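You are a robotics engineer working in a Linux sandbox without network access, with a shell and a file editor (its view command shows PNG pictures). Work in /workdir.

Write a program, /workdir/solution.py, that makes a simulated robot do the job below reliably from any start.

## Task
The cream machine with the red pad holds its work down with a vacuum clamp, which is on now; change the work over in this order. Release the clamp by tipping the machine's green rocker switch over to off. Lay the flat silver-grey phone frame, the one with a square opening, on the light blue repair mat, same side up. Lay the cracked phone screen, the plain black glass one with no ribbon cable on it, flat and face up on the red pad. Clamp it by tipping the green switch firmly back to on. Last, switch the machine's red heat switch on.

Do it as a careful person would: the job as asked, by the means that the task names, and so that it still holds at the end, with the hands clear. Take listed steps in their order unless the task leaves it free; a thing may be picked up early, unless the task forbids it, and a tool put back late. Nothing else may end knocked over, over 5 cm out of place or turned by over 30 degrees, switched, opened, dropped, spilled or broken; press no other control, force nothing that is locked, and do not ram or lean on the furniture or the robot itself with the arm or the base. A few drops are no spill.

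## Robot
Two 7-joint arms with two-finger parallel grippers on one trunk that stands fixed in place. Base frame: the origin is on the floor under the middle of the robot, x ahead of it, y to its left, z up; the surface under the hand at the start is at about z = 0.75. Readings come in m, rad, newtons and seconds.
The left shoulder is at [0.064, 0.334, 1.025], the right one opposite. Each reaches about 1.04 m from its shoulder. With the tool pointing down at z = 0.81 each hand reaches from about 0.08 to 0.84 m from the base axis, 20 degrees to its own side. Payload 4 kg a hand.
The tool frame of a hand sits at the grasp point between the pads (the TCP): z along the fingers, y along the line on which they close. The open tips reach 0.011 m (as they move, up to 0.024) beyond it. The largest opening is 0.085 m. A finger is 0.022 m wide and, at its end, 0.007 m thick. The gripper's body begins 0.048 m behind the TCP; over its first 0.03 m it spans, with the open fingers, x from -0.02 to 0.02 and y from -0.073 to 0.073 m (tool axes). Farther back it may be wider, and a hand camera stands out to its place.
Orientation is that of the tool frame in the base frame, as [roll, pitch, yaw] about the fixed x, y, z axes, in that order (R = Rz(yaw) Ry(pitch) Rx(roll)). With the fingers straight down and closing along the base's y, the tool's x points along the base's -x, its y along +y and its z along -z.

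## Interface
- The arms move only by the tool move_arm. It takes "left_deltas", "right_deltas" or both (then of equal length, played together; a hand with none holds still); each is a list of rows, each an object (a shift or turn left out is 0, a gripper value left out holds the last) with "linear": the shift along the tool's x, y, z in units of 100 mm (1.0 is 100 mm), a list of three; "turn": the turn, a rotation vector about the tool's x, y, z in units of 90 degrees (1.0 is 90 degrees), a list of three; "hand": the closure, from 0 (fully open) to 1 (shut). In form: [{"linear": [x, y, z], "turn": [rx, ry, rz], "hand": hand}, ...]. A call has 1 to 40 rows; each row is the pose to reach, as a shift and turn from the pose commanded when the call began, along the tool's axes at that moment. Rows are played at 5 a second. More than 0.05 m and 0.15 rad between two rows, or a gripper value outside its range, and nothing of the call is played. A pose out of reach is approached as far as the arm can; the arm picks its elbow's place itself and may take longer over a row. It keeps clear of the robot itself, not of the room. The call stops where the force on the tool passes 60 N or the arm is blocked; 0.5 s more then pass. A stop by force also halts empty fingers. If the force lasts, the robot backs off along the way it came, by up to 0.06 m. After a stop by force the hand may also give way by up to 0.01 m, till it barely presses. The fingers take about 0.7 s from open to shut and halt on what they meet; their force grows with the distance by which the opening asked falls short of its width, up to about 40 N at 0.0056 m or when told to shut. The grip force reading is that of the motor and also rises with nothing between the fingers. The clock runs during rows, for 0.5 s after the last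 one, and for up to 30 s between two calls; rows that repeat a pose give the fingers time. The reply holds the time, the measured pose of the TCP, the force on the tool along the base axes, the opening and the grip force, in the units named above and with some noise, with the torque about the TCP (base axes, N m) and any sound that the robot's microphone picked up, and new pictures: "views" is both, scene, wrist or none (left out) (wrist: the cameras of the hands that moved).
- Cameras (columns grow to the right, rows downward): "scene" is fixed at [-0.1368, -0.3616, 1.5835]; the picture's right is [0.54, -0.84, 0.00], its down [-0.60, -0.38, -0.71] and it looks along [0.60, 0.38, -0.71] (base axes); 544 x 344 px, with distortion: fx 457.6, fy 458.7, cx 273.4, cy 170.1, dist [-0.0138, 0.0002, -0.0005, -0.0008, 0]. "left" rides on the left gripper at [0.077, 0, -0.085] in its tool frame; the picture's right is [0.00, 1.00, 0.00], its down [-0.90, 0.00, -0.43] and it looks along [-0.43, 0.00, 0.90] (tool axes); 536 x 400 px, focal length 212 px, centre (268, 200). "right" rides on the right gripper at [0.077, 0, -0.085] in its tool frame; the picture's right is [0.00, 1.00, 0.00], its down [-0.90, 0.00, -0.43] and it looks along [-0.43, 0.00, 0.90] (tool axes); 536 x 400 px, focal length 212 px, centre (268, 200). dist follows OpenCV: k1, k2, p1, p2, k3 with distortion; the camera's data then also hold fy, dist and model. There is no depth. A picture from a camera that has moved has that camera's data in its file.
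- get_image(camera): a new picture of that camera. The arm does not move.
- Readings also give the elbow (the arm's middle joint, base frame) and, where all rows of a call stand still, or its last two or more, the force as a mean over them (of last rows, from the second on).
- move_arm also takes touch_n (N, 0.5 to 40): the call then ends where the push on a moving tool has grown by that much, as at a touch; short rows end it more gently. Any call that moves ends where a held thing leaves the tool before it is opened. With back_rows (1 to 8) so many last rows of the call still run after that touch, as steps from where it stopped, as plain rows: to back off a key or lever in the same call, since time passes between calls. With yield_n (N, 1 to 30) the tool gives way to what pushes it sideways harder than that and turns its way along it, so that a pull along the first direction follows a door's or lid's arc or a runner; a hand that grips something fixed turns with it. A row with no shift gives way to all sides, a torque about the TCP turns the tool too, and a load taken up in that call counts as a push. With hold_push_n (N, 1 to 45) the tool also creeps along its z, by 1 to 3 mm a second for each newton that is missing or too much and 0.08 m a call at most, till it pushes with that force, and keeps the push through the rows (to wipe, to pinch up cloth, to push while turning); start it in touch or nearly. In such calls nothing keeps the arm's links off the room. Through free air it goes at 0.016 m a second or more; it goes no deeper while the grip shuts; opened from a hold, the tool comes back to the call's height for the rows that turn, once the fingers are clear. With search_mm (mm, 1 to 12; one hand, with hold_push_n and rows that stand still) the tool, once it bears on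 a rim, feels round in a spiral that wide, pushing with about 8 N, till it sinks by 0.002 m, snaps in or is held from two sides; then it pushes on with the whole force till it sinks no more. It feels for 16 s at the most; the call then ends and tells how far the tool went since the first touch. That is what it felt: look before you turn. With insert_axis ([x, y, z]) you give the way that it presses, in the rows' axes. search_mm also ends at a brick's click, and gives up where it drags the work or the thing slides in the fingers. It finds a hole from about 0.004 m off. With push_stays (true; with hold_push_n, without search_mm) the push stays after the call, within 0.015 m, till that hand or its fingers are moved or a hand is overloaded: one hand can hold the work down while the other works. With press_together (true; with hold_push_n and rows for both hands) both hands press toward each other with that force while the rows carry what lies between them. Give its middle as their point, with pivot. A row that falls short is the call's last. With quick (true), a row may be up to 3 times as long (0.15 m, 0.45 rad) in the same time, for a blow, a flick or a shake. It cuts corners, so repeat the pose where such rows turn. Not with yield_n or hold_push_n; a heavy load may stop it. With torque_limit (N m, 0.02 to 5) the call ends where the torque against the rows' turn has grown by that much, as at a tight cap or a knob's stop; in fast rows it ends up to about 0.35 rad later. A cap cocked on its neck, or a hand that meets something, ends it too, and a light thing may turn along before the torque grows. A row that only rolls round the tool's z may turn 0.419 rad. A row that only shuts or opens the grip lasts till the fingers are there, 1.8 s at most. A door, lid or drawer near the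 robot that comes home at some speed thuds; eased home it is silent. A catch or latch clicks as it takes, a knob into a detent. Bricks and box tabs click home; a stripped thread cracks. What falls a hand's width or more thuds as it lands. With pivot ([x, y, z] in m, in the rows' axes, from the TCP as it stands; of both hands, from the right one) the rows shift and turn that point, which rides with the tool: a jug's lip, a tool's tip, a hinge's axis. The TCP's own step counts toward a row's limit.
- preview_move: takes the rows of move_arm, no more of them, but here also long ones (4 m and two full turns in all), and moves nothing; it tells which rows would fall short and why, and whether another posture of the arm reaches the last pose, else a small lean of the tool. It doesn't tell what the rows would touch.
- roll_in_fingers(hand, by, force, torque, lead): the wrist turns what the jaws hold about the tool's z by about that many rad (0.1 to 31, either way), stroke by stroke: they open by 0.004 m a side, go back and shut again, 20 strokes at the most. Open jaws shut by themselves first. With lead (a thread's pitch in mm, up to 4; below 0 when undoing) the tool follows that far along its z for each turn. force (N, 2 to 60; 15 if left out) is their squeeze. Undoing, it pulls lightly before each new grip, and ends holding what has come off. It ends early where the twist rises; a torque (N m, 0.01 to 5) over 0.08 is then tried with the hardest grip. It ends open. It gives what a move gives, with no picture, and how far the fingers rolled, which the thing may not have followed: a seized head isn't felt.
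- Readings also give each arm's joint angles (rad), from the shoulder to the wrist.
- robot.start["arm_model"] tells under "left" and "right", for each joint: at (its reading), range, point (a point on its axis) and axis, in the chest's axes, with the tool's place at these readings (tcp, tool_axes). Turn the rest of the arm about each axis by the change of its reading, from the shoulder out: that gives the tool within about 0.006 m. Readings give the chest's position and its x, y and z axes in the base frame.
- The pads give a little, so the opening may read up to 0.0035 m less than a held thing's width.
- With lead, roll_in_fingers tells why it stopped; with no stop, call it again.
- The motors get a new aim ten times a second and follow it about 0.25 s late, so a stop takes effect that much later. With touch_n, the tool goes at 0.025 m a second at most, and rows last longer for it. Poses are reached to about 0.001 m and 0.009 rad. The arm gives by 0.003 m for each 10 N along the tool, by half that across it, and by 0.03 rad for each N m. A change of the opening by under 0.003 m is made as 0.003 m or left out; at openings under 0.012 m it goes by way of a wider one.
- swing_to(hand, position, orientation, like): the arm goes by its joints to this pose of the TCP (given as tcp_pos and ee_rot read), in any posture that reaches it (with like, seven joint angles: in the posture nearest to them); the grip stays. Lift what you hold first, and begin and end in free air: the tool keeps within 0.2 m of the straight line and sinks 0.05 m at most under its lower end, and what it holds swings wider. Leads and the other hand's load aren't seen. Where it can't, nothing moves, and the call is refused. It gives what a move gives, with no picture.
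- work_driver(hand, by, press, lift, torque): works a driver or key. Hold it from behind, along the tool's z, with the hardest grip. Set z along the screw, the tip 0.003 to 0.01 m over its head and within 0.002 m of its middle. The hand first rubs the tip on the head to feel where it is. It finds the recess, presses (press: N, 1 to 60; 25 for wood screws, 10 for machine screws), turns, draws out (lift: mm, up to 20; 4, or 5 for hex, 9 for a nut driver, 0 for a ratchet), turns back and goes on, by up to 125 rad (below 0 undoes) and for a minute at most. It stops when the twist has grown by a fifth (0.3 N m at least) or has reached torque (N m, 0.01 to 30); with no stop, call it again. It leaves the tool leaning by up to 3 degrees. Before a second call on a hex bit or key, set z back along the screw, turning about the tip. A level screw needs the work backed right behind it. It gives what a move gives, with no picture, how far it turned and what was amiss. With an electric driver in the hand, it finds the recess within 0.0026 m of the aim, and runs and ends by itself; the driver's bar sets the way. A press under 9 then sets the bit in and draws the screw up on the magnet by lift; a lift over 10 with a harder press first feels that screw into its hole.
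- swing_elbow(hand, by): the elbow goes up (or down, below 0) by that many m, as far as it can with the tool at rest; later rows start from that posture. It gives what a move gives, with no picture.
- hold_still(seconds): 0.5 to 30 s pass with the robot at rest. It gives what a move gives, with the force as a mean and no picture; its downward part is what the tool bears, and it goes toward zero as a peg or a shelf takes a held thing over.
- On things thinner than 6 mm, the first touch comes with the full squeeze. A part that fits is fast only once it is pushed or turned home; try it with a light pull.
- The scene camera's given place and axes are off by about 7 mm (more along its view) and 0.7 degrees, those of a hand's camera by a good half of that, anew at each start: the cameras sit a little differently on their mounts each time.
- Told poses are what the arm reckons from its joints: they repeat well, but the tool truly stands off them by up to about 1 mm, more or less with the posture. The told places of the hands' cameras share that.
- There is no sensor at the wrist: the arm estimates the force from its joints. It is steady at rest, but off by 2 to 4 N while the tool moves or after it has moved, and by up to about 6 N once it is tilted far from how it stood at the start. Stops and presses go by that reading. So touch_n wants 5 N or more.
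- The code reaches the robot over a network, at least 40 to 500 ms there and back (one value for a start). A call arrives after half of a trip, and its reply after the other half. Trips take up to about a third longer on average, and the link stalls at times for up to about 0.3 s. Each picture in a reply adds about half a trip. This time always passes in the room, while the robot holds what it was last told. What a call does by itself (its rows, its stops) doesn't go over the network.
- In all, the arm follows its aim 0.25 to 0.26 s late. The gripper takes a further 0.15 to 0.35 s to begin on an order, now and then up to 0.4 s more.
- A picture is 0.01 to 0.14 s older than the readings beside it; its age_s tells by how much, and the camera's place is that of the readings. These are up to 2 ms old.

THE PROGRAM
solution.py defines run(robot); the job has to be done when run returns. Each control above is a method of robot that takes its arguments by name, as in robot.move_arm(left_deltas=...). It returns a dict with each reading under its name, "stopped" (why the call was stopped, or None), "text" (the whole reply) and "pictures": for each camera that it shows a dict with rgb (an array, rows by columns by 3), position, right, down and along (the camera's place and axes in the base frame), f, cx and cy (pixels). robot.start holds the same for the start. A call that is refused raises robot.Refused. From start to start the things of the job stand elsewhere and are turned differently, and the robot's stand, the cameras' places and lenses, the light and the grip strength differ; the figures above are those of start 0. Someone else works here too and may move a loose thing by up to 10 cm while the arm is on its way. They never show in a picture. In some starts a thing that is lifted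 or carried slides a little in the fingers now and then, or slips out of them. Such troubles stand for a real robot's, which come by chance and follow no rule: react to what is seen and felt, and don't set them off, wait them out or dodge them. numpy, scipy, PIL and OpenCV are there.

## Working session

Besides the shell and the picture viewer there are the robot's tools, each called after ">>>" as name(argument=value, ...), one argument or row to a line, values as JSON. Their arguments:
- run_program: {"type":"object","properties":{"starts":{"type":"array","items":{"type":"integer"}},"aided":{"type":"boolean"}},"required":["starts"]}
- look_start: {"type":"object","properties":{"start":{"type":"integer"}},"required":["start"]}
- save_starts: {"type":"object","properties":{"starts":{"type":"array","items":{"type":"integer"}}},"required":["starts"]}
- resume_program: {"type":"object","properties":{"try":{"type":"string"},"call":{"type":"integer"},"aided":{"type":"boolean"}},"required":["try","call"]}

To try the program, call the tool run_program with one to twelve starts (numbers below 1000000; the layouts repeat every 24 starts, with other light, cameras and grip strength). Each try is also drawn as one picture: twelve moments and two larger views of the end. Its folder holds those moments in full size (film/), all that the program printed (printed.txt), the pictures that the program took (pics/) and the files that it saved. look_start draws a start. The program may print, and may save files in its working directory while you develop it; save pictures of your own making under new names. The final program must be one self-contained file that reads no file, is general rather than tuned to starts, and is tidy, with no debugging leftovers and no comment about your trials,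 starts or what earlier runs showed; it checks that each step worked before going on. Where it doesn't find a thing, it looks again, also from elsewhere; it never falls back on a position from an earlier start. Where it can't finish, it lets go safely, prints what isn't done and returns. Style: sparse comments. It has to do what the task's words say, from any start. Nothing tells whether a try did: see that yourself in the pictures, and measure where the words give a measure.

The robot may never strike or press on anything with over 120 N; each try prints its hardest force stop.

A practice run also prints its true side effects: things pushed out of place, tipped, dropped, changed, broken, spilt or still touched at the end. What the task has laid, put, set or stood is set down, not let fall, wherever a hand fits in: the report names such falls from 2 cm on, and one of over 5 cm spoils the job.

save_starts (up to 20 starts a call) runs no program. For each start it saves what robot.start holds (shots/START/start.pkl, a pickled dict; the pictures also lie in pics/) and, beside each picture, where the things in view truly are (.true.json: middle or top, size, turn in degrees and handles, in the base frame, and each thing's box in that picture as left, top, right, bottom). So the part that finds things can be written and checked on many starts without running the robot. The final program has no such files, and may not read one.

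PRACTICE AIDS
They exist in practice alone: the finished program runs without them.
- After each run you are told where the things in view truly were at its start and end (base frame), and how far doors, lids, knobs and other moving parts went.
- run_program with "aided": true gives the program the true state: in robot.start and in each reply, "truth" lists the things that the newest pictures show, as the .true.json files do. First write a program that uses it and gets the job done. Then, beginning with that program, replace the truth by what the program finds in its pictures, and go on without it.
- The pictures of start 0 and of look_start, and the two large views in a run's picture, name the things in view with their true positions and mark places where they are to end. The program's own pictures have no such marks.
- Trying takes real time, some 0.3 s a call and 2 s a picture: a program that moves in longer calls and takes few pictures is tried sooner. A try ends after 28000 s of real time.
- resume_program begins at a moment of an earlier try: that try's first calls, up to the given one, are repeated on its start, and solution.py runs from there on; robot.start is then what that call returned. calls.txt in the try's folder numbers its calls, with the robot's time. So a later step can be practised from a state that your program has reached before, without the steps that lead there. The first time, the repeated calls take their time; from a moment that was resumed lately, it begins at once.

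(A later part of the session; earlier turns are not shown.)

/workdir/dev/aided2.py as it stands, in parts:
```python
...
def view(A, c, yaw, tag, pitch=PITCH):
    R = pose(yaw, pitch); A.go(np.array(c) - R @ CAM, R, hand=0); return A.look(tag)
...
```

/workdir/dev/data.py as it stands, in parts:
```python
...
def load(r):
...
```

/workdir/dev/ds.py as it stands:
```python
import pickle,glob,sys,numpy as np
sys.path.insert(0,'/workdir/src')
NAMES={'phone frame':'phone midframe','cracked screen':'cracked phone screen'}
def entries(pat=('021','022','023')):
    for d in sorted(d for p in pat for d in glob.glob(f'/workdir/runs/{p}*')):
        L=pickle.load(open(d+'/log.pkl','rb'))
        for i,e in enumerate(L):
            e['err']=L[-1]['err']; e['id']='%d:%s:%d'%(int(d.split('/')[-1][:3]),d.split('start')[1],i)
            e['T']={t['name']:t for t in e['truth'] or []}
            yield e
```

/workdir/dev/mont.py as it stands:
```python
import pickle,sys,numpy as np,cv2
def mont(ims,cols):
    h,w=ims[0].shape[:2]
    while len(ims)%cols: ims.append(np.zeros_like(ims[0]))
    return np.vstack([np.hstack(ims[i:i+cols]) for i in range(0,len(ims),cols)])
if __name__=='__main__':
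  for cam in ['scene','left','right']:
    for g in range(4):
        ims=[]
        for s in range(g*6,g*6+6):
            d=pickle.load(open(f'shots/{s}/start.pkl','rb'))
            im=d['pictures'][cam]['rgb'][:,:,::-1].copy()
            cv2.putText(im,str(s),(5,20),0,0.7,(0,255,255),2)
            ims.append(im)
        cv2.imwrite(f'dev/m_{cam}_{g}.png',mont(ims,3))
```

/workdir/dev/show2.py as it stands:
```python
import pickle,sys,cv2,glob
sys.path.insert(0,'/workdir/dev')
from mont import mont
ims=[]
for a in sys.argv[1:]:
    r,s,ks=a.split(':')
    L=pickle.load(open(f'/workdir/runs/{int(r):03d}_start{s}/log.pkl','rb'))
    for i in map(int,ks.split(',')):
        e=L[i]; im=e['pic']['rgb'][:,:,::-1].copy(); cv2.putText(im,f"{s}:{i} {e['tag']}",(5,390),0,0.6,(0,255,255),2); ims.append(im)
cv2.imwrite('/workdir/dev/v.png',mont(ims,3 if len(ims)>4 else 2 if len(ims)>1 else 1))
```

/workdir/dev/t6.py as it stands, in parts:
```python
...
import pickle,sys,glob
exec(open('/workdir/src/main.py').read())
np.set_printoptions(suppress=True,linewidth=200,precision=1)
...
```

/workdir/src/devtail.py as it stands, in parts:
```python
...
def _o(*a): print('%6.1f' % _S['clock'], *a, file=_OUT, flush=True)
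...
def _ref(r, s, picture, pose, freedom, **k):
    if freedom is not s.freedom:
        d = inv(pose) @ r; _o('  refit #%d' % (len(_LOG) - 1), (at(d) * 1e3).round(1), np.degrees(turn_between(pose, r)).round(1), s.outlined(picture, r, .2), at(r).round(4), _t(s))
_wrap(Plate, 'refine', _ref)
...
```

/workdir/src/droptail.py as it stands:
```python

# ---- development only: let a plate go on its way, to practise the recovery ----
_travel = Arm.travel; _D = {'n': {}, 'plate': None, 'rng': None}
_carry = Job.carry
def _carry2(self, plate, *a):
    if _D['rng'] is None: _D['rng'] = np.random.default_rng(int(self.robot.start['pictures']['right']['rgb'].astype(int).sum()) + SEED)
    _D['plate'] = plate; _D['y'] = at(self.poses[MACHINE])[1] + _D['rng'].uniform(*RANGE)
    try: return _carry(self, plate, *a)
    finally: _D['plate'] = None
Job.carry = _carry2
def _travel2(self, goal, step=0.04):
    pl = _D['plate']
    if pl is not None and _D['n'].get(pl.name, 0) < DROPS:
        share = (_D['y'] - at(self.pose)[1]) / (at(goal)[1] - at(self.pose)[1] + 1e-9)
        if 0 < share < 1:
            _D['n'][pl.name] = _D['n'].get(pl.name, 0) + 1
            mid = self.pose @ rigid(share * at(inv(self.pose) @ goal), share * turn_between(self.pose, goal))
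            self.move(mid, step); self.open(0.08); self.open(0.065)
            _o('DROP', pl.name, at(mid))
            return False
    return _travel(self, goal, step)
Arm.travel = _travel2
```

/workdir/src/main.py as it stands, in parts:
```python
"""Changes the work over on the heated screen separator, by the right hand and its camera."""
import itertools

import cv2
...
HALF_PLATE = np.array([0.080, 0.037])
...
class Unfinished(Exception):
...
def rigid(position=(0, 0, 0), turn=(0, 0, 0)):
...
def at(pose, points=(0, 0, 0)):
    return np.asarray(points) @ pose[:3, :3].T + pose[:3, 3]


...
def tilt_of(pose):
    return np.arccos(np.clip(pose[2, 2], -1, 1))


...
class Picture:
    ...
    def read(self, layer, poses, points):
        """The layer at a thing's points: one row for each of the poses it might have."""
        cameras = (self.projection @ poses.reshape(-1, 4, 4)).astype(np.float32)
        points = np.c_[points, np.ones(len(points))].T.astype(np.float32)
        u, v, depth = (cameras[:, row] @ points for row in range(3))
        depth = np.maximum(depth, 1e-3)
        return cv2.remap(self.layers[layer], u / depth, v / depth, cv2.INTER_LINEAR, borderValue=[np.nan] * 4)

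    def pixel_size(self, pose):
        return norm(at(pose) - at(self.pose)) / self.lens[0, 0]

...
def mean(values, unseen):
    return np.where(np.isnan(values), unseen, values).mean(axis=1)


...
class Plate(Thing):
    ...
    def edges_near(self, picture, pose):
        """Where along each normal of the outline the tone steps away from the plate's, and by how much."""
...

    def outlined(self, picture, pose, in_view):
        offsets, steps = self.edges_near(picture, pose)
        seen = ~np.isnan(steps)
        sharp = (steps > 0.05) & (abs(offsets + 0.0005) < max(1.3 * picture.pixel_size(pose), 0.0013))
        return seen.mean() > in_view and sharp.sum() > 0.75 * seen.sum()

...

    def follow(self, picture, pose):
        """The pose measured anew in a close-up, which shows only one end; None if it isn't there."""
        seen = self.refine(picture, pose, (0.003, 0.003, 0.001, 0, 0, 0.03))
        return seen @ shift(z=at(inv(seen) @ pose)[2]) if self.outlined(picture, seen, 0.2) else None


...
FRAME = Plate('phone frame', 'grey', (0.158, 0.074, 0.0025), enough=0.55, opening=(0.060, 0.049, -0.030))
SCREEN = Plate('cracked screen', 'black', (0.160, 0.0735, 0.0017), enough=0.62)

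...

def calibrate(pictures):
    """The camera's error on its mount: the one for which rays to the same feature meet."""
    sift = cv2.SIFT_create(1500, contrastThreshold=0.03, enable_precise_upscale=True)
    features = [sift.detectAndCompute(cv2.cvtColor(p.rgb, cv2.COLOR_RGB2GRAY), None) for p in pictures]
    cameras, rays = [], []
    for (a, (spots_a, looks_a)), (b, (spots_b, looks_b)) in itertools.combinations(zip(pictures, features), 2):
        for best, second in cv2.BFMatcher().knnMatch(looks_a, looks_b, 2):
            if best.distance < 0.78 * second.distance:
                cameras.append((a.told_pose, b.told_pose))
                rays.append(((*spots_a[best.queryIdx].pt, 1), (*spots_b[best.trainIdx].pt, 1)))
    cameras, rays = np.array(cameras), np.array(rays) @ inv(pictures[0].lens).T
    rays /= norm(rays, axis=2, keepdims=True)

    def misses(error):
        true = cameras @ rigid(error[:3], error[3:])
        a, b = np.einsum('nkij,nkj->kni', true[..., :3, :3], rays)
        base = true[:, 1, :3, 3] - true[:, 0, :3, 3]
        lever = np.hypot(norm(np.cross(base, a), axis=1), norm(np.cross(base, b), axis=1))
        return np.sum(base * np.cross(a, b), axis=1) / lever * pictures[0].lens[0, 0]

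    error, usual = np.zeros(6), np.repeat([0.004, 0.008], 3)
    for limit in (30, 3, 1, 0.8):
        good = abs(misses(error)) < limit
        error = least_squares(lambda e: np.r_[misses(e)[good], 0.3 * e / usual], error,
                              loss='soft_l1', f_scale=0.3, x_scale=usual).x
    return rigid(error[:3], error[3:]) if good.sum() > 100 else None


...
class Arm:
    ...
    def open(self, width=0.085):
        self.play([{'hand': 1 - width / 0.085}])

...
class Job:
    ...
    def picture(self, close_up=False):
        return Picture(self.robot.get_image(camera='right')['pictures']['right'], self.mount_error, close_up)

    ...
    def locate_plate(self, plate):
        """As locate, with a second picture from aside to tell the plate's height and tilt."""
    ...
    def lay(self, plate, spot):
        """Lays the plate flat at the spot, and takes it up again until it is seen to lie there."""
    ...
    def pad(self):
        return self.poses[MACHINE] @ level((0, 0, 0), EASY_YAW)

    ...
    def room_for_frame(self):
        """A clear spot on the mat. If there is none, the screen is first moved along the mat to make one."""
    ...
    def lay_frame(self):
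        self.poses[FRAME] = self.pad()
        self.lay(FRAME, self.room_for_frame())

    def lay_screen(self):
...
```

```bash
cd /workdir; cat > dev/t14.py <<'E'
import sys; sys.path.insert(0,'/workdir/dev')
from ds import *
from main import *
np.set_printoptions(suppress=True,precision=2,linewidth=200)
R=pickle.load(open('/workdir/dev/cand.pkl','rb'))
def sh(c,rim=0):
    seen=~np.isnan(c['steps']); o=c['off']*c['px']; tol=max(1.3*c['px'],.0013)
    return ((c['steps']>.05)&(o<tol)&(o>-tol-rim)).sum()/max(seen.sum(),1)
def even(c,th):
    t=c['tone']; t=t[~np.isnan(t[:,0])]
    return (norm(t-np.median(t,axis=0),axis=1)<th).mean()
def d(c): return 'seen %.2f sharp %.2f/%.2f/%.2f even %.2f/%.2f/%.2f sc %.2f'%((~np.isnan(c['steps'])).mean(),sh(c),sh(c,.001),sh(c,.002),even(c,.06),even(c,.1),even(c,.15),c['sc'])
for nm in NAMES:
    tp=[];fp={}
    for r in R:
        if r['name']!=nm: continue
        good=[c for c in r['c'] if r['t'] and norm(at(c['pose'])-r['t']['centre'])<.012]
        if r['vis']>.95 and r['dist']<.42 and good: tp.append((r,max(good,key=sh)))
        for c in r['c']:
            if not(r['t'] and norm(at(c['pose'])-r['t']['centre'])<.03) and c['rest'] and (~np.isnan(c['steps'])).mean()>.85 and c['sc']>.5: fp[r['id'],tuple(at(c['pose']).round(2))]=(r,c)
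    fp=list(fp.values())
    print('==',nm)
    for r,c in sorted(tp,key=lambda x:sh(x[1],.001))[:5]+sorted(tp,key=lambda x:even(x[1],.1))[:5]: print(' T',r['id'],r['t']['tilt'],'%.2f'%r['dist'],d(c),c['fits'])
    for r,c in sorted(fp,key=lambda x:-sh(x[1],.001))[:12]: print(' F',r['id'],at(c['pose']),'%.0f'%np.degrees(tilt_of(c['pose'])),d(c),c['fits'])
E
python dev/t14.py; python dev/show2.py 24:21:57 21:16:10 24:5:48 22:11:51
```

```text
== phone frame
 T 22:13:37 40 0.36 seen 1.00 sharp 0.67/0.69/0.72 even 0.89/0.98/0.99 sc 0.61 False
 T 21:16:10 0 0.32 seen 1.00 sharp 0.83/0.84/0.84 even 0.81/0.88/0.94 sc 0.90 True
 T 22:13:34 40 0.23 seen 1.00 sharp 0.80/0.84/0.84 even 0.98/0.99/1.00 sc 0.68 True
 T 24:21:49 45 0.22 seen 0.99 sharp 0.85/0.85/0.85 even 0.76/0.88/1.00 sc 0.69 True
 T 23:21:33 36 0.23 seen 1.00 sharp 0.79/0.86/0.86 even 0.94/1.00/1.00 sc 0.73 True
 T 22:12:47 4 0.22 seen 1.00 sharp 0.95/0.95/0.95 even 0.76/0.80/0.84 sc 0.95 True
 T 22:12:43 4 0.22 seen 1.00 sharp 0.95/0.95/0.95 even 0.76/0.80/0.84 sc 0.95 True
 T 22:12:49 4 0.22 seen 1.00 sharp 0.94/0.94/0.94 even 0.76/0.80/0.85 sc 0.95 True
 T 22:12:38 4 0.22 seen 1.00 sharp 0.93/0.93/0.93 even 0.75/0.80/0.84 sc 0.94 True
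 T 22:12:46 4 0.22 seen 1.00 sharp 0.93/0.93/0.93 even 0.75/0.80/0.85 sc 0.95 True
 F 22:13:47 [ 0.4  -0.18  0.81] 2 seen 0.93 sharp 0.73/0.81/0.82 even 0.52/0.67/0.76 sc 0.51 False
 F 22:12:11 [ 0.36 -0.48  0.78] 26 seen 1.00 sharp 0.71/0.81/0.81 even 0.21/0.58/0.67 sc 0.61 False
 F 21:16:10 [ 0.36 -0.52  0.76] 22 seen 1.00 sharp 0.71/0.81/0.81 even 0.08/0.44/0.70 sc 0.61 False
 F 23:22:11 [ 0.41 -0.46  0.75] 25 seen 1.00 sharp 0.70/0.80/0.80 even 0.16/0.52/0.58 sc 0.61 False
 F 23:22:11 [ 0.41 -0.46  0.76] 25 seen 1.00 sharp 0.69/0.80/0.81 even 0.04/0.22/0.70 sc 0.61 False
 F 23:27:11 [ 0.42 -0.46  0.76] 26 seen 1.00 sharp 0.66/0.80/0.83 even 0.02/0.20/0.64 sc 0.56 False
 F 22:13:10 [ 0.41 -0.18  0.82] 4 seen 0.97 sharp 0.75/0.78/0.80 even 0.60/0.67/0.77 sc 0.53 False
 F 23:21:50 [ 0.4  -0.29  0.81] 24 seen 0.89 sharp 0.70/0.76/0.76 even 0.65/0.77/0.89 sc 0.50 False
 F 22:14:12 [ 0.41 -0.3   0.82] 0 seen 1.00 sharp 0.71/0.76/0.79 even 0.55/0.72/0.81 sc 0.50 False
 F 21:8:12 [ 0.36 -0.29  0.81] 4 seen 1.00 sharp 0.73/0.75/0.77 even 0.49/0.65/0.75 sc 0.55 False
 F 23:20:12 [ 0.35 -0.29  0.81] 4 seen 1.00 sharp 0.67/0.74/0.77 even 0.60/0.70/0.81 sc 0.51 False
 F 24:5:31 [ 0.41 -0.12  0.76] 15 seen 1.00 sharp 0.71/0.72/0.72 even 0.43/0.72/0.81 sc 0.58 False
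== cracked screen
 T 24:12:46 45 0.25 seen 1.00 sharp 0.98/0.98/0.98 even 0.94/0.99/1.00 sc 0.83 True
 T 23:27:39 0 0.32 seen 1.00 sharp 0.99/0.99/0.99 even 0.98/1.00/1.00 sc 0.92 True
 T 24:11:45 31 0.22 seen 1.00 sharp 0.98/0.99/0.99 even 0.91/0.96/0.98 sc 0.88 True
 T 24:5:46 7 0.26 seen 1.00 sharp 0.99/0.99/0.99 even 0.92/0.97/0.99 sc 0.85 True
 T 24:5:49 7 0.26 seen 1.00 sharp 0.99/0.99/0.99 even 0.92/0.97/0.99 sc 0.85 True
 T 23:23:42 36 0.22 seen 1.00 sharp 0.93/1.00/1.00 even 0.85/0.93/0.97 sc 0.82 True
 T 23:23:43 36 0.22 seen 1.00 sharp 0.99/1.00/1.00 even 0.85/0.93/0.98 sc 0.84 True
 T 23:23:40 36 0.22 seen 1.00 sharp 0.99/1.00/1.00 even 0.88/0.94/0.99 sc 0.85 True
 T 24:11:45 31 0.22 seen 1.00 sharp 0.98/0.99/0.99 even 0.91/0.96/0.98 sc 0.88 True
 T 24:11:47 31 0.26 seen 1.00 sharp 1.00/1.00/1.00 even 0.88/0.97/1.00 sc 0.88 True
 F 24:5:45 [ 0.22 -0.01  0.77] 4 seen 0.86 sharp 0.84/0.85/0.86 even 0.60/1.00/1.00 sc 0.52 False
 F 22:11:51 [ 0.35 -0.24  0.76] 26 seen 0.87 sharp 0.78/0.83/0.83 even 0.41/0.72/0.74 sc 0.54 False
 F 24:5:46 [ 0.22 -0.    0.77] 4 seen 0.87 sharp 0.82/0.83/0.84 even 0.61/1.00/1.00 sc 0.50 False
 F 24:5:49 [0.22 0.   0.76] 1 seen 0.87 sharp 0.82/0.83/0.83 even 0.89/1.00/1.00 sc 0.53 False
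 F 22:11:52 [0.27 0.29 0.78] 3 seen 0.86 sharp 0.83/0.83/0.83 even 0.79/0.99/1.00 sc 0.54 False
 F 24:5:48 [0.22 0.11 0.76] 4 seen 0.86 sharp 0.83/0.83/0.83 even 0.68/0.73/1.00 sc 0.59 False
 F 24:5:50 [ 0.22 -0.01  0.78] 6 seen 0.88 sharp 0.81/0.82/0.82 even 0.82/1.00/1.00 sc 0.54 False
 F 24:5:37 [0.21 0.16 0.76] 11 seen 0.88 sharp 0.81/0.81/0.81 even 0.67/0.90/1.00 sc 0.54 False
 F 24:5:31 [0.21 0.01 0.75] 5 seen 1.00 sharp 0.79/0.79/0.79 even 0.72/0.75/0.97 sc 0.53 False
 F 24:5:43 [0.22 0.   0.78] 3 seen 1.00 sharp 0.79/0.79/0.79 even 0.71/0.73/0.98 sc 0.53 False
 F 24:5:34 [ 0.23 -0.06  0.78] 67 seen 1.00 sharp 0.71/0.77/0.77 even 0.62/0.67/0.98 sc 0.50 False
 F 24:5:34 [0.22 0.   0.77] 3 seen 1.00 sharp 0.74/0.74/0.75 even 0.55/1.00/1.00 sc 0.52 False
```

View /workdir/dev/v.png

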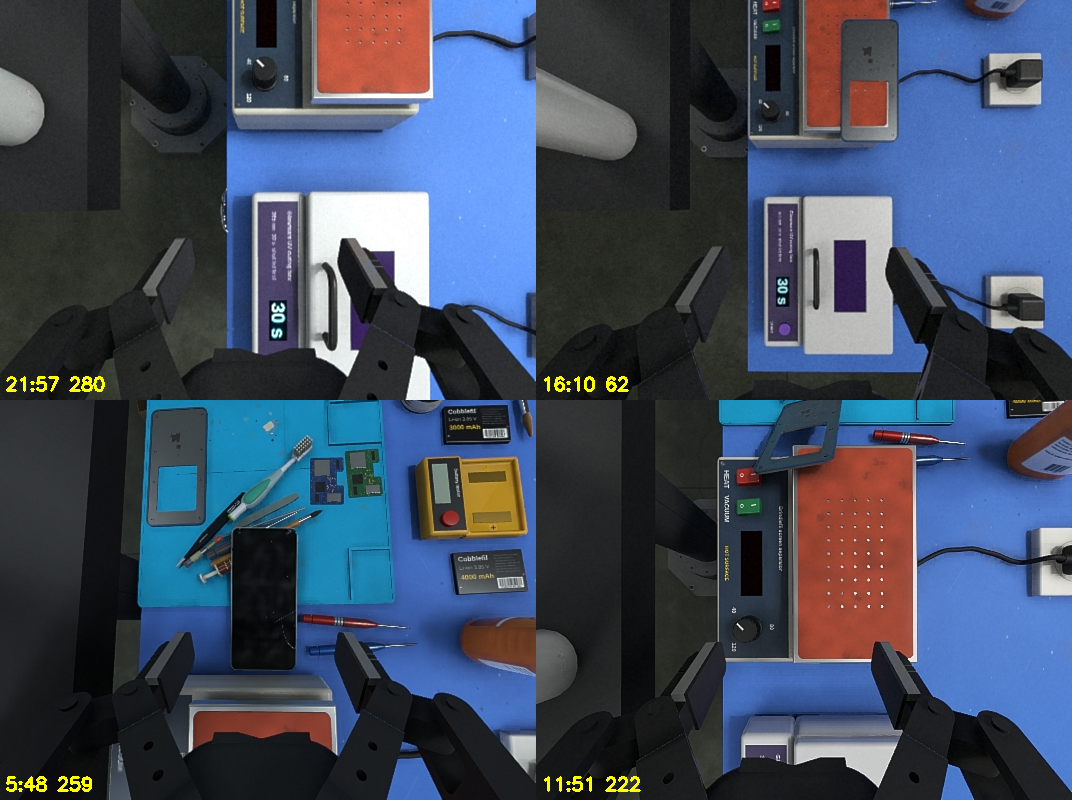

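```bash
cd /workdir; python - <<'E'
s=open('src/main.py').read()
a=s.index("    def outlined(self"); b=s.index("    def follow(self")
s=s[:a]+'''    def sharpness(self, picture, pose, in_view):
        """The share of the outline that shows as an edge, or 0 if too little of it is in view."""
        offsets, steps = self.edges_near(picture, pose)
        seen = ~np.isnan(steps)
        sharp = (steps > 0.05) & (abs(offsets + 0.001) < 0.0005 + max(1.3 * picture.pixel_size(pose), 0.0013))
        return sharp[seen].mean() if seen.mean() > in_view else 0

    def evenness(self, picture, pose):
        tones = picture.read('tone', pose, self.fine_face)[0]
        tones = tones[~np.isnan(tones[:, 0])]
        return np.mean(norm(tones - np.median(tones, axis=0), axis=1) < 0.1) if len(tones) else 0

    def fits(self, picture, pose):
        """An even face of the right colour, a sharp outline, and no amber ribbon cable as the spare displays have."""
        return (super().fits(picture, pose)
                and self.sharpness(picture, pose, 0.85) * self.evenness(picture, pose) > 0.62
                and mean(picture.read('amber', pose, self.fine_face), 0)[0] < 0.01)

'''+s[b:]
s=s.replace("if self.outlined(picture, seen, 0.2) else None","if self.sharpness(picture, seen, 0.2) > 0.75 else None")
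s=s.replace("0.0017), enough=0.62)","0.0017), enough=0.66)")
open('src/main.py','w').write(s)
t=open('src/devtail.py').read().replace("s.outlined(picture, r, .2)","s.sharpness(picture, r, .2) > .75")
open('src/devtail.py','w').write(t)
E
cat dev/t11.py; for d in runs/024_start{11,12,5}; do echo == $d; grep -v "machine \[\|display\|stop [0-9]* the force\|calib\|spots\|repair mat\|carry" $d/out.txt | sed 's/  */ /g' | cut -c1-125; done
```

```text
# close-ups and two-view fits
import sys; sys.path.insert(0,'/workdir/dev')
from ds import *
from main import *
np.set_printoptions(suppress=True,precision=1,linewidth=200)
prev=None; n=0; bad=[]; errs=[]; fooled=[]
for e in entries(sys.argv[1].split(',')):
    for pl in (FRAME,SCREEN):
        t=e['T'].get(NAMES[pl.name])
        if t and prev and int(e['id'].split(':')[2])>7 and .024<norm(at(e['pose'])-t['centre'])<.05 and norm(at(prev['pose'])-t['centre'])>.08:
            P=Picture(prev['pic'],prev['err']); g=pl.find(P,possible=lambda f:norm(at(f)-t['centre'])<.012)
            if g is None: print('no prior',e['id']); continue
            g=settled(pl,g); p=Picture(e['pic'],e['err'],True); f=pl.follow(p,g); n+=1
            if f is None: bad.append(e['id'])
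            else: errs.append((at(f)-t['centre'])*1e3)
            for d in (shift(0,.02),shift(.03,0),rigid((.01,-.008,0),(0,0,.1))):
                f=pl.follow(p,g@d)
                if f is not None and not close_to(f,g,.006,.05): fooled.append((e['id'],at(inv(g)@f)*1e3))
    prev=e
print(n,'rejected',bad); print(np.percentile(errs,[0,5,50,95,100],axis=0)); print('fooled',len(fooled),fooled[:12])
== runs/024_start11
 6.7 swing [-0.552, 0.129, -0.344, 1.717, -0.394, 1.412, 1.866]
 74.2 located #17 cracked screen [0.347 0.262 0.753] y-93.1 t0.2 TRUE [0.347, 0.263, 0.754] -93.0 0
 74.2 grip [-0.005 0. 0.016] y0.0 t161.1 +0.32 bend 0.56 goal [0.344 0.324 0.755] y-90.0 t0.0
 80.4 refit #20 [-0. -0.3 -1. ] [0. 0. 0.1] True [0.347 0.263 0.754] TRUE [0.347, 0.263, 0.754] -93.0 0
 86.0 lower -3.6
 89.2 pick True 0.0726 18.0 [0.979, 0.944, -0.134, 1.365, -0.08, 0.539, 0.536]
 93.6 refit #21 [-1. 0.8 -1.7] [ 0. 0. -0.1] True [0.345 0.325 0.767] TRUE [0.346, 0.325, 0.768] -90.0 0
 98.2 lower 0.5
 105.9 located #22 cracked screen [0.345 0.325 0.755] y-90.1 t0.7 TRUE [0.345, 0.326, 0.755] -90.0 0
 124.0 located #28 phone frame [ 0.437 -0.246 0.831] y-274.0 t1.1 TRUE [0.438, -0.246, 0.832] 86.0 0
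 124.0 grip [ 0.007 -0. 0.015] y-180.0 t167.4 +0.22 bend 0.64 goal [0.371 0.152 0.755] y-298.6 t0.0
 130.3 refit #31 [ 0.2 -0.3 1.1] [0. 0. 0.2] True [ 0.437 -0.246 0.834] TRUE [0.438, -0.246, 0.832] 86.0 0
 135.9 lower -4.1
 138.5 pick True 0.0741 23.9 [-0.229, 0.499, -0.4, 2.03, -0.04, 0.606, 1.415]
 146.4 DROP phone frame [ 0.45 -0.027 0.863]
 157.2 located #33 phone frame [ 0.459 -0.048 0.794] y-268.8 t30.1 TRUE [0.46, -0.047, 0.795] 92.0 31
 157.2 grip [ 0.007 -0. 0.015] y-180.0 t167.4 +0.22 bend 1.11 goal [0.371 0.152 0.755] y-298.6 t0.0
 163.4 refit #36 [0.6 0.4 0.9] [ 0. 0. -0.1] True [ 0.459 -0.047 0.795] TRUE [0.46, -0.047, 0.795] 92.0 31
 169.9 lower None
 172.4 pick True 0.0741 25.5 [0.663, 0.876, -0.185, 1.41, 0.386, 1.129, 0.578]
 183.1 refit #37 [-1.3 3.5 9. ] [ 0. -0. -0.8] True [0.367 0.152 0.778] TRUE [0.371, 0.152, 0.771] 60.0 1
 188.9 lower 4.8
 197.4 located #38 phone frame [0.37 0.152 0.754] y-299.0 t0.4 TRUE [0.371, 0.152, 0.754] 61.0 0
 203.2 located #40 cracked screen [0.345 0.325 0.754] y-90.2 t0.5 TRUE [0.345, 0.326, 0.755] -90.0 0
 203.2 grip [-0.004 0. 0.017] y0.0 t154.8 +0.43 bend 0.53 goal [ 0.449 -0.206 0.832] y-90.4 t0.0
 209.4 refit #43 [0.1 0.1 0. ] [0. 0. 0.3] True [0.345 0.325 0.755] TRUE [0.345, 0.326, 0.755] -90.0 0
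 215.3 lower -3.9
 218.3 pick True 0.0726 23.4 [0.899, 1.044, -0.36, 1.237, 0.182, 0.508, 0.401]
 229.8 DROP cracked screen [ 0.451 -0.062 0.865]
 240.7 located #45 cracked screen [ 0.451 -0.048 0.796] y-89.7 t30.7 TRUE [0.451, -0.048, 0.795] -90.0 31
 240.7 grip [-0.004 0. 0.017] y0.0 t154.8 +0.43 bend 0.85 goal [ 0.449 -0.206 0.832] y-90.4 t0.0
 246.9 refit #48 [-0.8 -0.3 -2.4] [0. 0. 0.1] True [ 0.45 -0.049 0.794] TRUE [0.451, -0.048, 0.795] -90.0 31
 253.4 lower None
 256.1 pick True 0.0726 23.4 [0.389, 0.805, -0.503, 1.62, 0.557, 0.925, 0.438]
 262.3 refit #49 [ 0.8 -1.7 0. ] [-0. -0. -1.] True [ 0.447 -0.208 0.848] TRUE [0.448, -0.207, 0.847] -91.0 1
 267.6 lower 6.3
 274.9 located #50 cracked screen [ 0.448 -0.208 0.831] y-91.2 t0.8 TRUE [0.448, -0.207, 0.831] -91.0 0
 282.0 located #52 phone frame [0.37 0.152 0.753] y-299.0 t0.4 TRUE [0.371, 0.152, 0.754] 61.0 0
 308.3 located #56 cracked screen [ 0.447 -0.208 0.831] y-271.2 t0.3 TRUE [0.448, -0.207, 0.831] -91.0 0
== runs/024_start12
 6.3 swing [-0.538, 0.127, -0.326, 1.716, -0.396, 1.415, 1.866]
 74.7 located #17 cracked screen [0.347 0.263 0.754] y-93.1 t0.7 TRUE [0.347, 0.263, 0.754] -93.0 0
 74.7 grip [-0.005 0. 0.016] y0.0 t161.1 +0.32 bend 0.56 goal [0.342 0.326 0.755] y-90.0 t0.0
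 80.9 refit #20 [-0.1 0.1 0.5] [0. 0. 0.1] True [0.347 0.264 0.755] TRUE [0.347, 0.263, 0.754] -93.0 0
 86.5 lower -3.8
 89.8 pick True 0.0724 38.1 [0.988, 0.942, -0.122, 1.363, -0.096, 0.543, 0.546]
 94.2 refit #21 [-0.4 0.4 -2.1] [-0. 0. -0.] True [0.344 0.326 0.767] TRUE [0.344, 0.326, 0.768] -90.0 0
 98.7 lower 0.8
 106.4 located #22 cracked screen [0.343 0.327 0.754] y-270.0 t0.7 TRUE [0.343, 0.326, 0.755] -90.0 0
 125.2 located #28 phone frame [ 0.444 -0.241 0.832] y-121.8 t0.4 TRUE [0.444, -0.242, 0.832] -122.0 0
 125.2 grip [-0.007 0. 0.015] y0.0 t167.4 +0.22 bend 0.49 goal [0.341 0.158 0.755] y-90.0 t0.0
 131.6 refit #31 [ 0.5 -0.1 0. ] [ 0. 0. -0.2] True [ 0.444 -0.242 0.833] TRUE [0.444, -0.242, 0.832] -122.0 0
 136.9 lower -3.4
 140.0 pick True 0.074 42.0 [-0.028, 0.436, -0.169, 2.101, -0.218, 0.48, 1.08]
 147.9 DROP phone frame [ 0.45 -0.036 0.864]
 158.9 located #33 phone frame [ 0.452 -0.042 0.8 ] y-85.2 t25.4 TRUE [0.452, -0.042, 0.8] -83.0 26
 158.9 grip [-0.007 0. 0.015] y0.0 t167.4 +0.22 bend 1.08 goal [0.341 0.158 0.755] y-90.0 t0.0
 165.1 refit #36 [-0.1 0. 0. ] [-0. -0. -0.2] True [ 0.452 -0.041 0.8 ] TRUE [0.452, -0.042, 0.8] -83.0 26
 171.7 lower None
 175.1 pick True 0.074 43.4 [0.627, 0.836, -0.187, 1.447, 0.298, 1.082, 0.723]
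 185.4 refit #37 [ 0.3 -0. 0.3] [ 0. -0. 0.] True [0.341 0.158 0.77 ] TRUE [0.342, 0.157, 0.769] -90.0 2
 191.1 lower 4.7
 199.5 located #38 phone frame [0.341 0.158 0.754] y-89.8 t0.2 TRUE [0.341, 0.158, 0.754] -90.0 0
 205.1 located #40 cracked screen [0.343 0.327 0.754] y-270.0 t0.7 TRUE [0.343, 0.326, 0.755] -90.0 0
 205.1 grip [ 0.004 -0. 0.017] y-180.0 t154.8 +0.43 bend 0.54 goal [ 0.45 -0.205 0.832] y-270.0 t0.0
 211.3 refit #43 [-0.6 -0.2 1.4] [0. 0. 0.3] True [0.343 0.327 0.756] TRUE [0.343, 0.326, 0.755] -90.0 0
 216.8 lower -3.8
 219.9 pick True 0.0724 41.8 [0.944, 1.031, -0.267, 1.234, 0.012, 0.508, 0.532]
 231.5 DROP cracked screen [ 0.45 -0.083 0.865]
 242.4 located #45 cracked screen [ 0.449 -0.08 0.807] y-269.8 t44.5 TRUE [0.449, -0.081, 0.807] -90.0 45
 242.4 grip [ 0.004 -0. 0.017] y-180.0 t154.8 +0.43 bend 1.09 goal [ 0.45 -0.205 0.832] y-270.0 t0.0
 248.6 refit #48 [-0.1 -0.1 0.1] [-0. 0. -0.1] True [ 0.449 -0.08 0.807] TRUE [0.449, -0.081, 0.807] -90.0 45
 255.0 lower None
 258.3 pick True 0.0724 42.9 [0.534, 0.838, -0.375, 1.508, 0.553, 1.162, 0.436]
 264.3 refit #49 [ 0.1 -0.9 -0.5] [0. 0. 0.4] True [ 0.45 -0.205 0.848] TRUE [0.449, -0.206, 0.848] -90.0 0
 269.6 lower 5.3
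 276.6 located #50 cracked screen [ 0.45 -0.205 0.832] y-270.0 t0.8 TRUE [0.45, -0.206, 0.831] -90.0 0
 283.6 located #52 phone frame [0.341 0.158 0.754] y-89.8 t0.7 TRUE [0.341, 0.158, 0.754] -90.0 0
 309.5 located #56 cracked screen [ 0.45 -0.206 0.832] y-89.9 t0.9 TRUE [0.45, -0.206, 0.831] -90.0 0
== runs/024_start5
 17.1 swing [-0.51, 0.127, -0.29, 1.719, -0.407, 1.419, 1.876]
 83.4 located #17 cracked screen [0.298 0.212 0.754] y-93.0 t0.6 TRUE [0.297, 0.213, 0.754] -93.0 0
 83.4 grip [-0.007 0. 0.015] y0.0 t167.4 +0.22 bend 0.57 goal [0.294 0.271 0.755] y-90.0 t0.0
 89.3 refit #20 [0. 0.1 0.5] [0. 0. 0.2] True [0.298 0.212 0.755] TRUE [0.297, 0.213, 0.754] -93.0 0
 94.5 lower -4.1
 97.7 pick True 0.0724 15.5 [1.056, 0.864, -0.098, 1.513, -0.023, 0.564, 0.431]
 101.9 refit #21 [ 0.1 1.9 -1.2] [ 0. 0. -0.2] True [0.296 0.271 0.768] TRUE [0.295, 0.272, 0.768] -90.0 0
 106.3 lower 0.8
 113.6 located #22 cracked screen [0.296 0.271 0.755] y-270.4 t0.8 TRUE [0.296, 0.272, 0.754] -90.0 0
 128.5 located #27 phone frame [ 0.38 -0.258 0.832] y-272.6 t1.0 TRUE [0.38, -0.257, 0.832] 87.0 0
 128.5 grip [-0.007 0. 0.015] y-180.0 t167.4 -0.22 bend 0.72 goal [0.29 0.103 0.755] y-270.0 t0.0
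 135.1 refit #30 [ 0.5 -0.4 0.1] [ 0. 0. -0.1] True [ 0.381 -0.258 0.833] TRUE [0.38, -0.257, 0.832] 87.0 0
 140.3 lower -3.4
 142.7 pick True 0.074 22.6 [0.222, 0.435, -0.211, 2.112, 0.426, 0.745, 0.771]
 150.2 DROP phone frame [ 0.403 -0.07 0.863]
 161.0 located #32 phone frame [ 0.416 -0.057 0.763] y-275.8 t3.9 TRUE [0.416, -0.056, 0.765] 84.0 3
 161.0 grip [-0.007 0. 0.015] y-180.0 t167.4 -0.22 bend 0.78 goal [0.29 0.103 0.755] y-270.0 t0.0
 167.6 refit #35 [-0.9 0.2 2.4] [-0. 0. -0.1] True [ 0.416 -0.058 0.765] TRUE [0.416, -0.056, 0.765] 84.0 3
 174.1 lower None
 176.5 pick True 0.074 22.3 [0.635, 0.766, -0.108, 1.738, 0.251, 0.773, 0.56]
 186.1 refit #36 [ 1.3 -4.6 -4.3] [-0. -0. -0.4] False [0.295 0.104 0.765] TRUE [0.29, 0.104, 0.771] 90.0 1
 191.1 lower 5.8
 199.7 located #37 phone frame [0.291 0.104 0.754] y-270.0 t0.1 TRUE [0.291, 0.104, 0.754] 90.0 0
 205.1 located #39 cracked screen [0.296 0.271 0.755] y-270.4 t0.5 TRUE [0.296, 0.272, 0.754] -90.0 0
 205.1 grip [ 0.005 -0. 0.016] y-180.0 t161.1 +0.32 bend 0.52 goal [ 0.4 -0.256 0.832] y-270.1 t0.0
 210.9 refit #42 [-0.1 -0.4 0.6] [0. 0. 0.3] True [0.296 0.271 0.755] TRUE [0.296, 0.272, 0.754] -90.0 0
 216.5 lower -3.9
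 219.6 pick True 0.0724 15.0 [1.018, 0.929, -0.211, 1.421, 0.056, 0.504, 0.405]
 230.4 DROP cracked screen [ 0.399 -0.061 0.865]
 240.0 located #44 cracked screen [ 0.401 -0.067 0.762] y-271.0 t5.8 TRUE [0.4, -0.067, 0.761] -91.0 7
 240.0 grip [ 0.004 -0. 0.017] y-180.0 t154.8 +0.43 bend 0.54 goal [ 0.4 -0.256 0.832] y-270.1 t0.0
 246.0 refit #47 [-0.8 0.1 -1.4] [-0. 0. 0.4] True [ 0.401 -0.068 0.76 ] TRUE [0.4, -0.067, 0.761] -91.0 7
 252.2 lower 0.2
 254.6 pick False 0.0668 2.7 [-0.182, 0.843, -0.693, 2.108, -0.077, 0.192, 1.332]
 262.1 located #48 cracked screen [ 0.399 -0.068 0.761] y-91.3 t6.4 TRUE [0.399, -0.067, 0.761] -92.0 7
 262.1 grip [0.007 0. 0.015] y0.0 t167.4 -0.22 bend 0.72 goal [ 0.4 -0.256 0.832] y-90.1 t0.0
 268.7 refit #51 [-3.7 -0.3 -0.1] [ 0. -0. -0.1] True [ 0.399 -0.064 0.761] TRUE [0.399, -0.067, 0.761] -92.0 7
 274.7 lower -8.2
 277.9 pick True 0.0724 14.8 [0.489, 0.763, -0.304, 1.792, 0.389, 0.759, 0.52]
 283.5 refit #52 [2. 3.1 0.8] [-0. -0. -0.4] True [ 0.403 -0.258 0.849] TRUE [0.403, -0.259, 0.848] -91.0 1
 288.6 lower 5.1
 296.6 located #53 cracked screen [ 0.403 -0.259 0.831] y-90.2 t0.4 TRUE [0.403, -0.258, 0.831] -90.0 0
 303.2 located #55 phone frame [0.291 0.104 0.754] y-269.9 t0.1 TRUE [0.291, 0.104, 0.754] 90.0 0
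 328.6 located #59 cracked screen [ 0.403 -0.259 0.831] y-270.2 t0.1 TRUE [0.403, -0.258, 0.831] -90.0 0
```

```bash
cd /workdir; python - <<'E'
s=open('src/main.py').read()
s=s.replace('''        self.poses[FRAME] = self.pad()
        self.lay(FRAME, self.room_for_frame())
''','''        """If something has been moved into its spot meanwhile, the frame goes back to the pad for a new try."""
        self.poses[FRAME] = self.pad()
        for _ in range(3):
            spot = self.room_for_frame()
            with contextlib.suppress(Unfinished):
                self.lay(FRAME, spot)
                if not overlap(self.poses[FRAME], self.locate_plate(SCREEN)):
                    return
            self.lay(FRAME, self.pad())
        raise Unfinished('the frame does not lie clear on the mat')
''')
s=s.replace("import itertools\n","import contextlib\nimport itertools\n")
s=s.replace('''def calibrate(pictures):''','''def overlap(frame, screen):
    rim = at(inv(screen) @ frame, FRAME.fine_edge[0])
    return (abs(rim[:, :2]) < HALF_PLATE - 0.003).all(axis=1).any()


def calibrate(pictures):''')
open('src/main.py','w').write(s)
E
cat > src/covertail.py <<'E'

# ---- development only: aim the frame at a spot that the screen takes up ----
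_room = Job.room_for_frame; _C = {'n': 0}
def _room2(self):
    spot = _room(self); _C['n'] += 1
    if _C['n'] == 1:
        way = at(self.poses[SCREEN]) - at(spot); way[2] = 0
        k = int(self.robot.start['pictures']['right']['rgb'].astype(int).sum()) % 2
        spot = rigid(way * (0.2, 0.45)[k]) @ spot; _o('COVER', k)
    return spot
Job.room_for_frame = _room2
E
python dev/t11.py 023,024; (cat src/main.py src/devtail.py src/droptail.py; echo "SEED=0; RANGE=(0.10,0.20); DROPS=1") > solution.py
```

```text
no prior 23:18:35
no prior 23:18:36
no prior 23:25:34
no prior 23:25:35
no prior 23:27:42
no prior 24:5:30
73 rejected ['23:18:33', '23:25:32', '23:29:35', '24:5:35']
[[-2.6 -2.1 -8. ]
 [-2.  -1.6 -1.6]
 [-0.2 -0.2  0.5]
 [ 1.3  2.   1.5]
 [ 2.3  3.6  2.1]]
fooled 0 []
```

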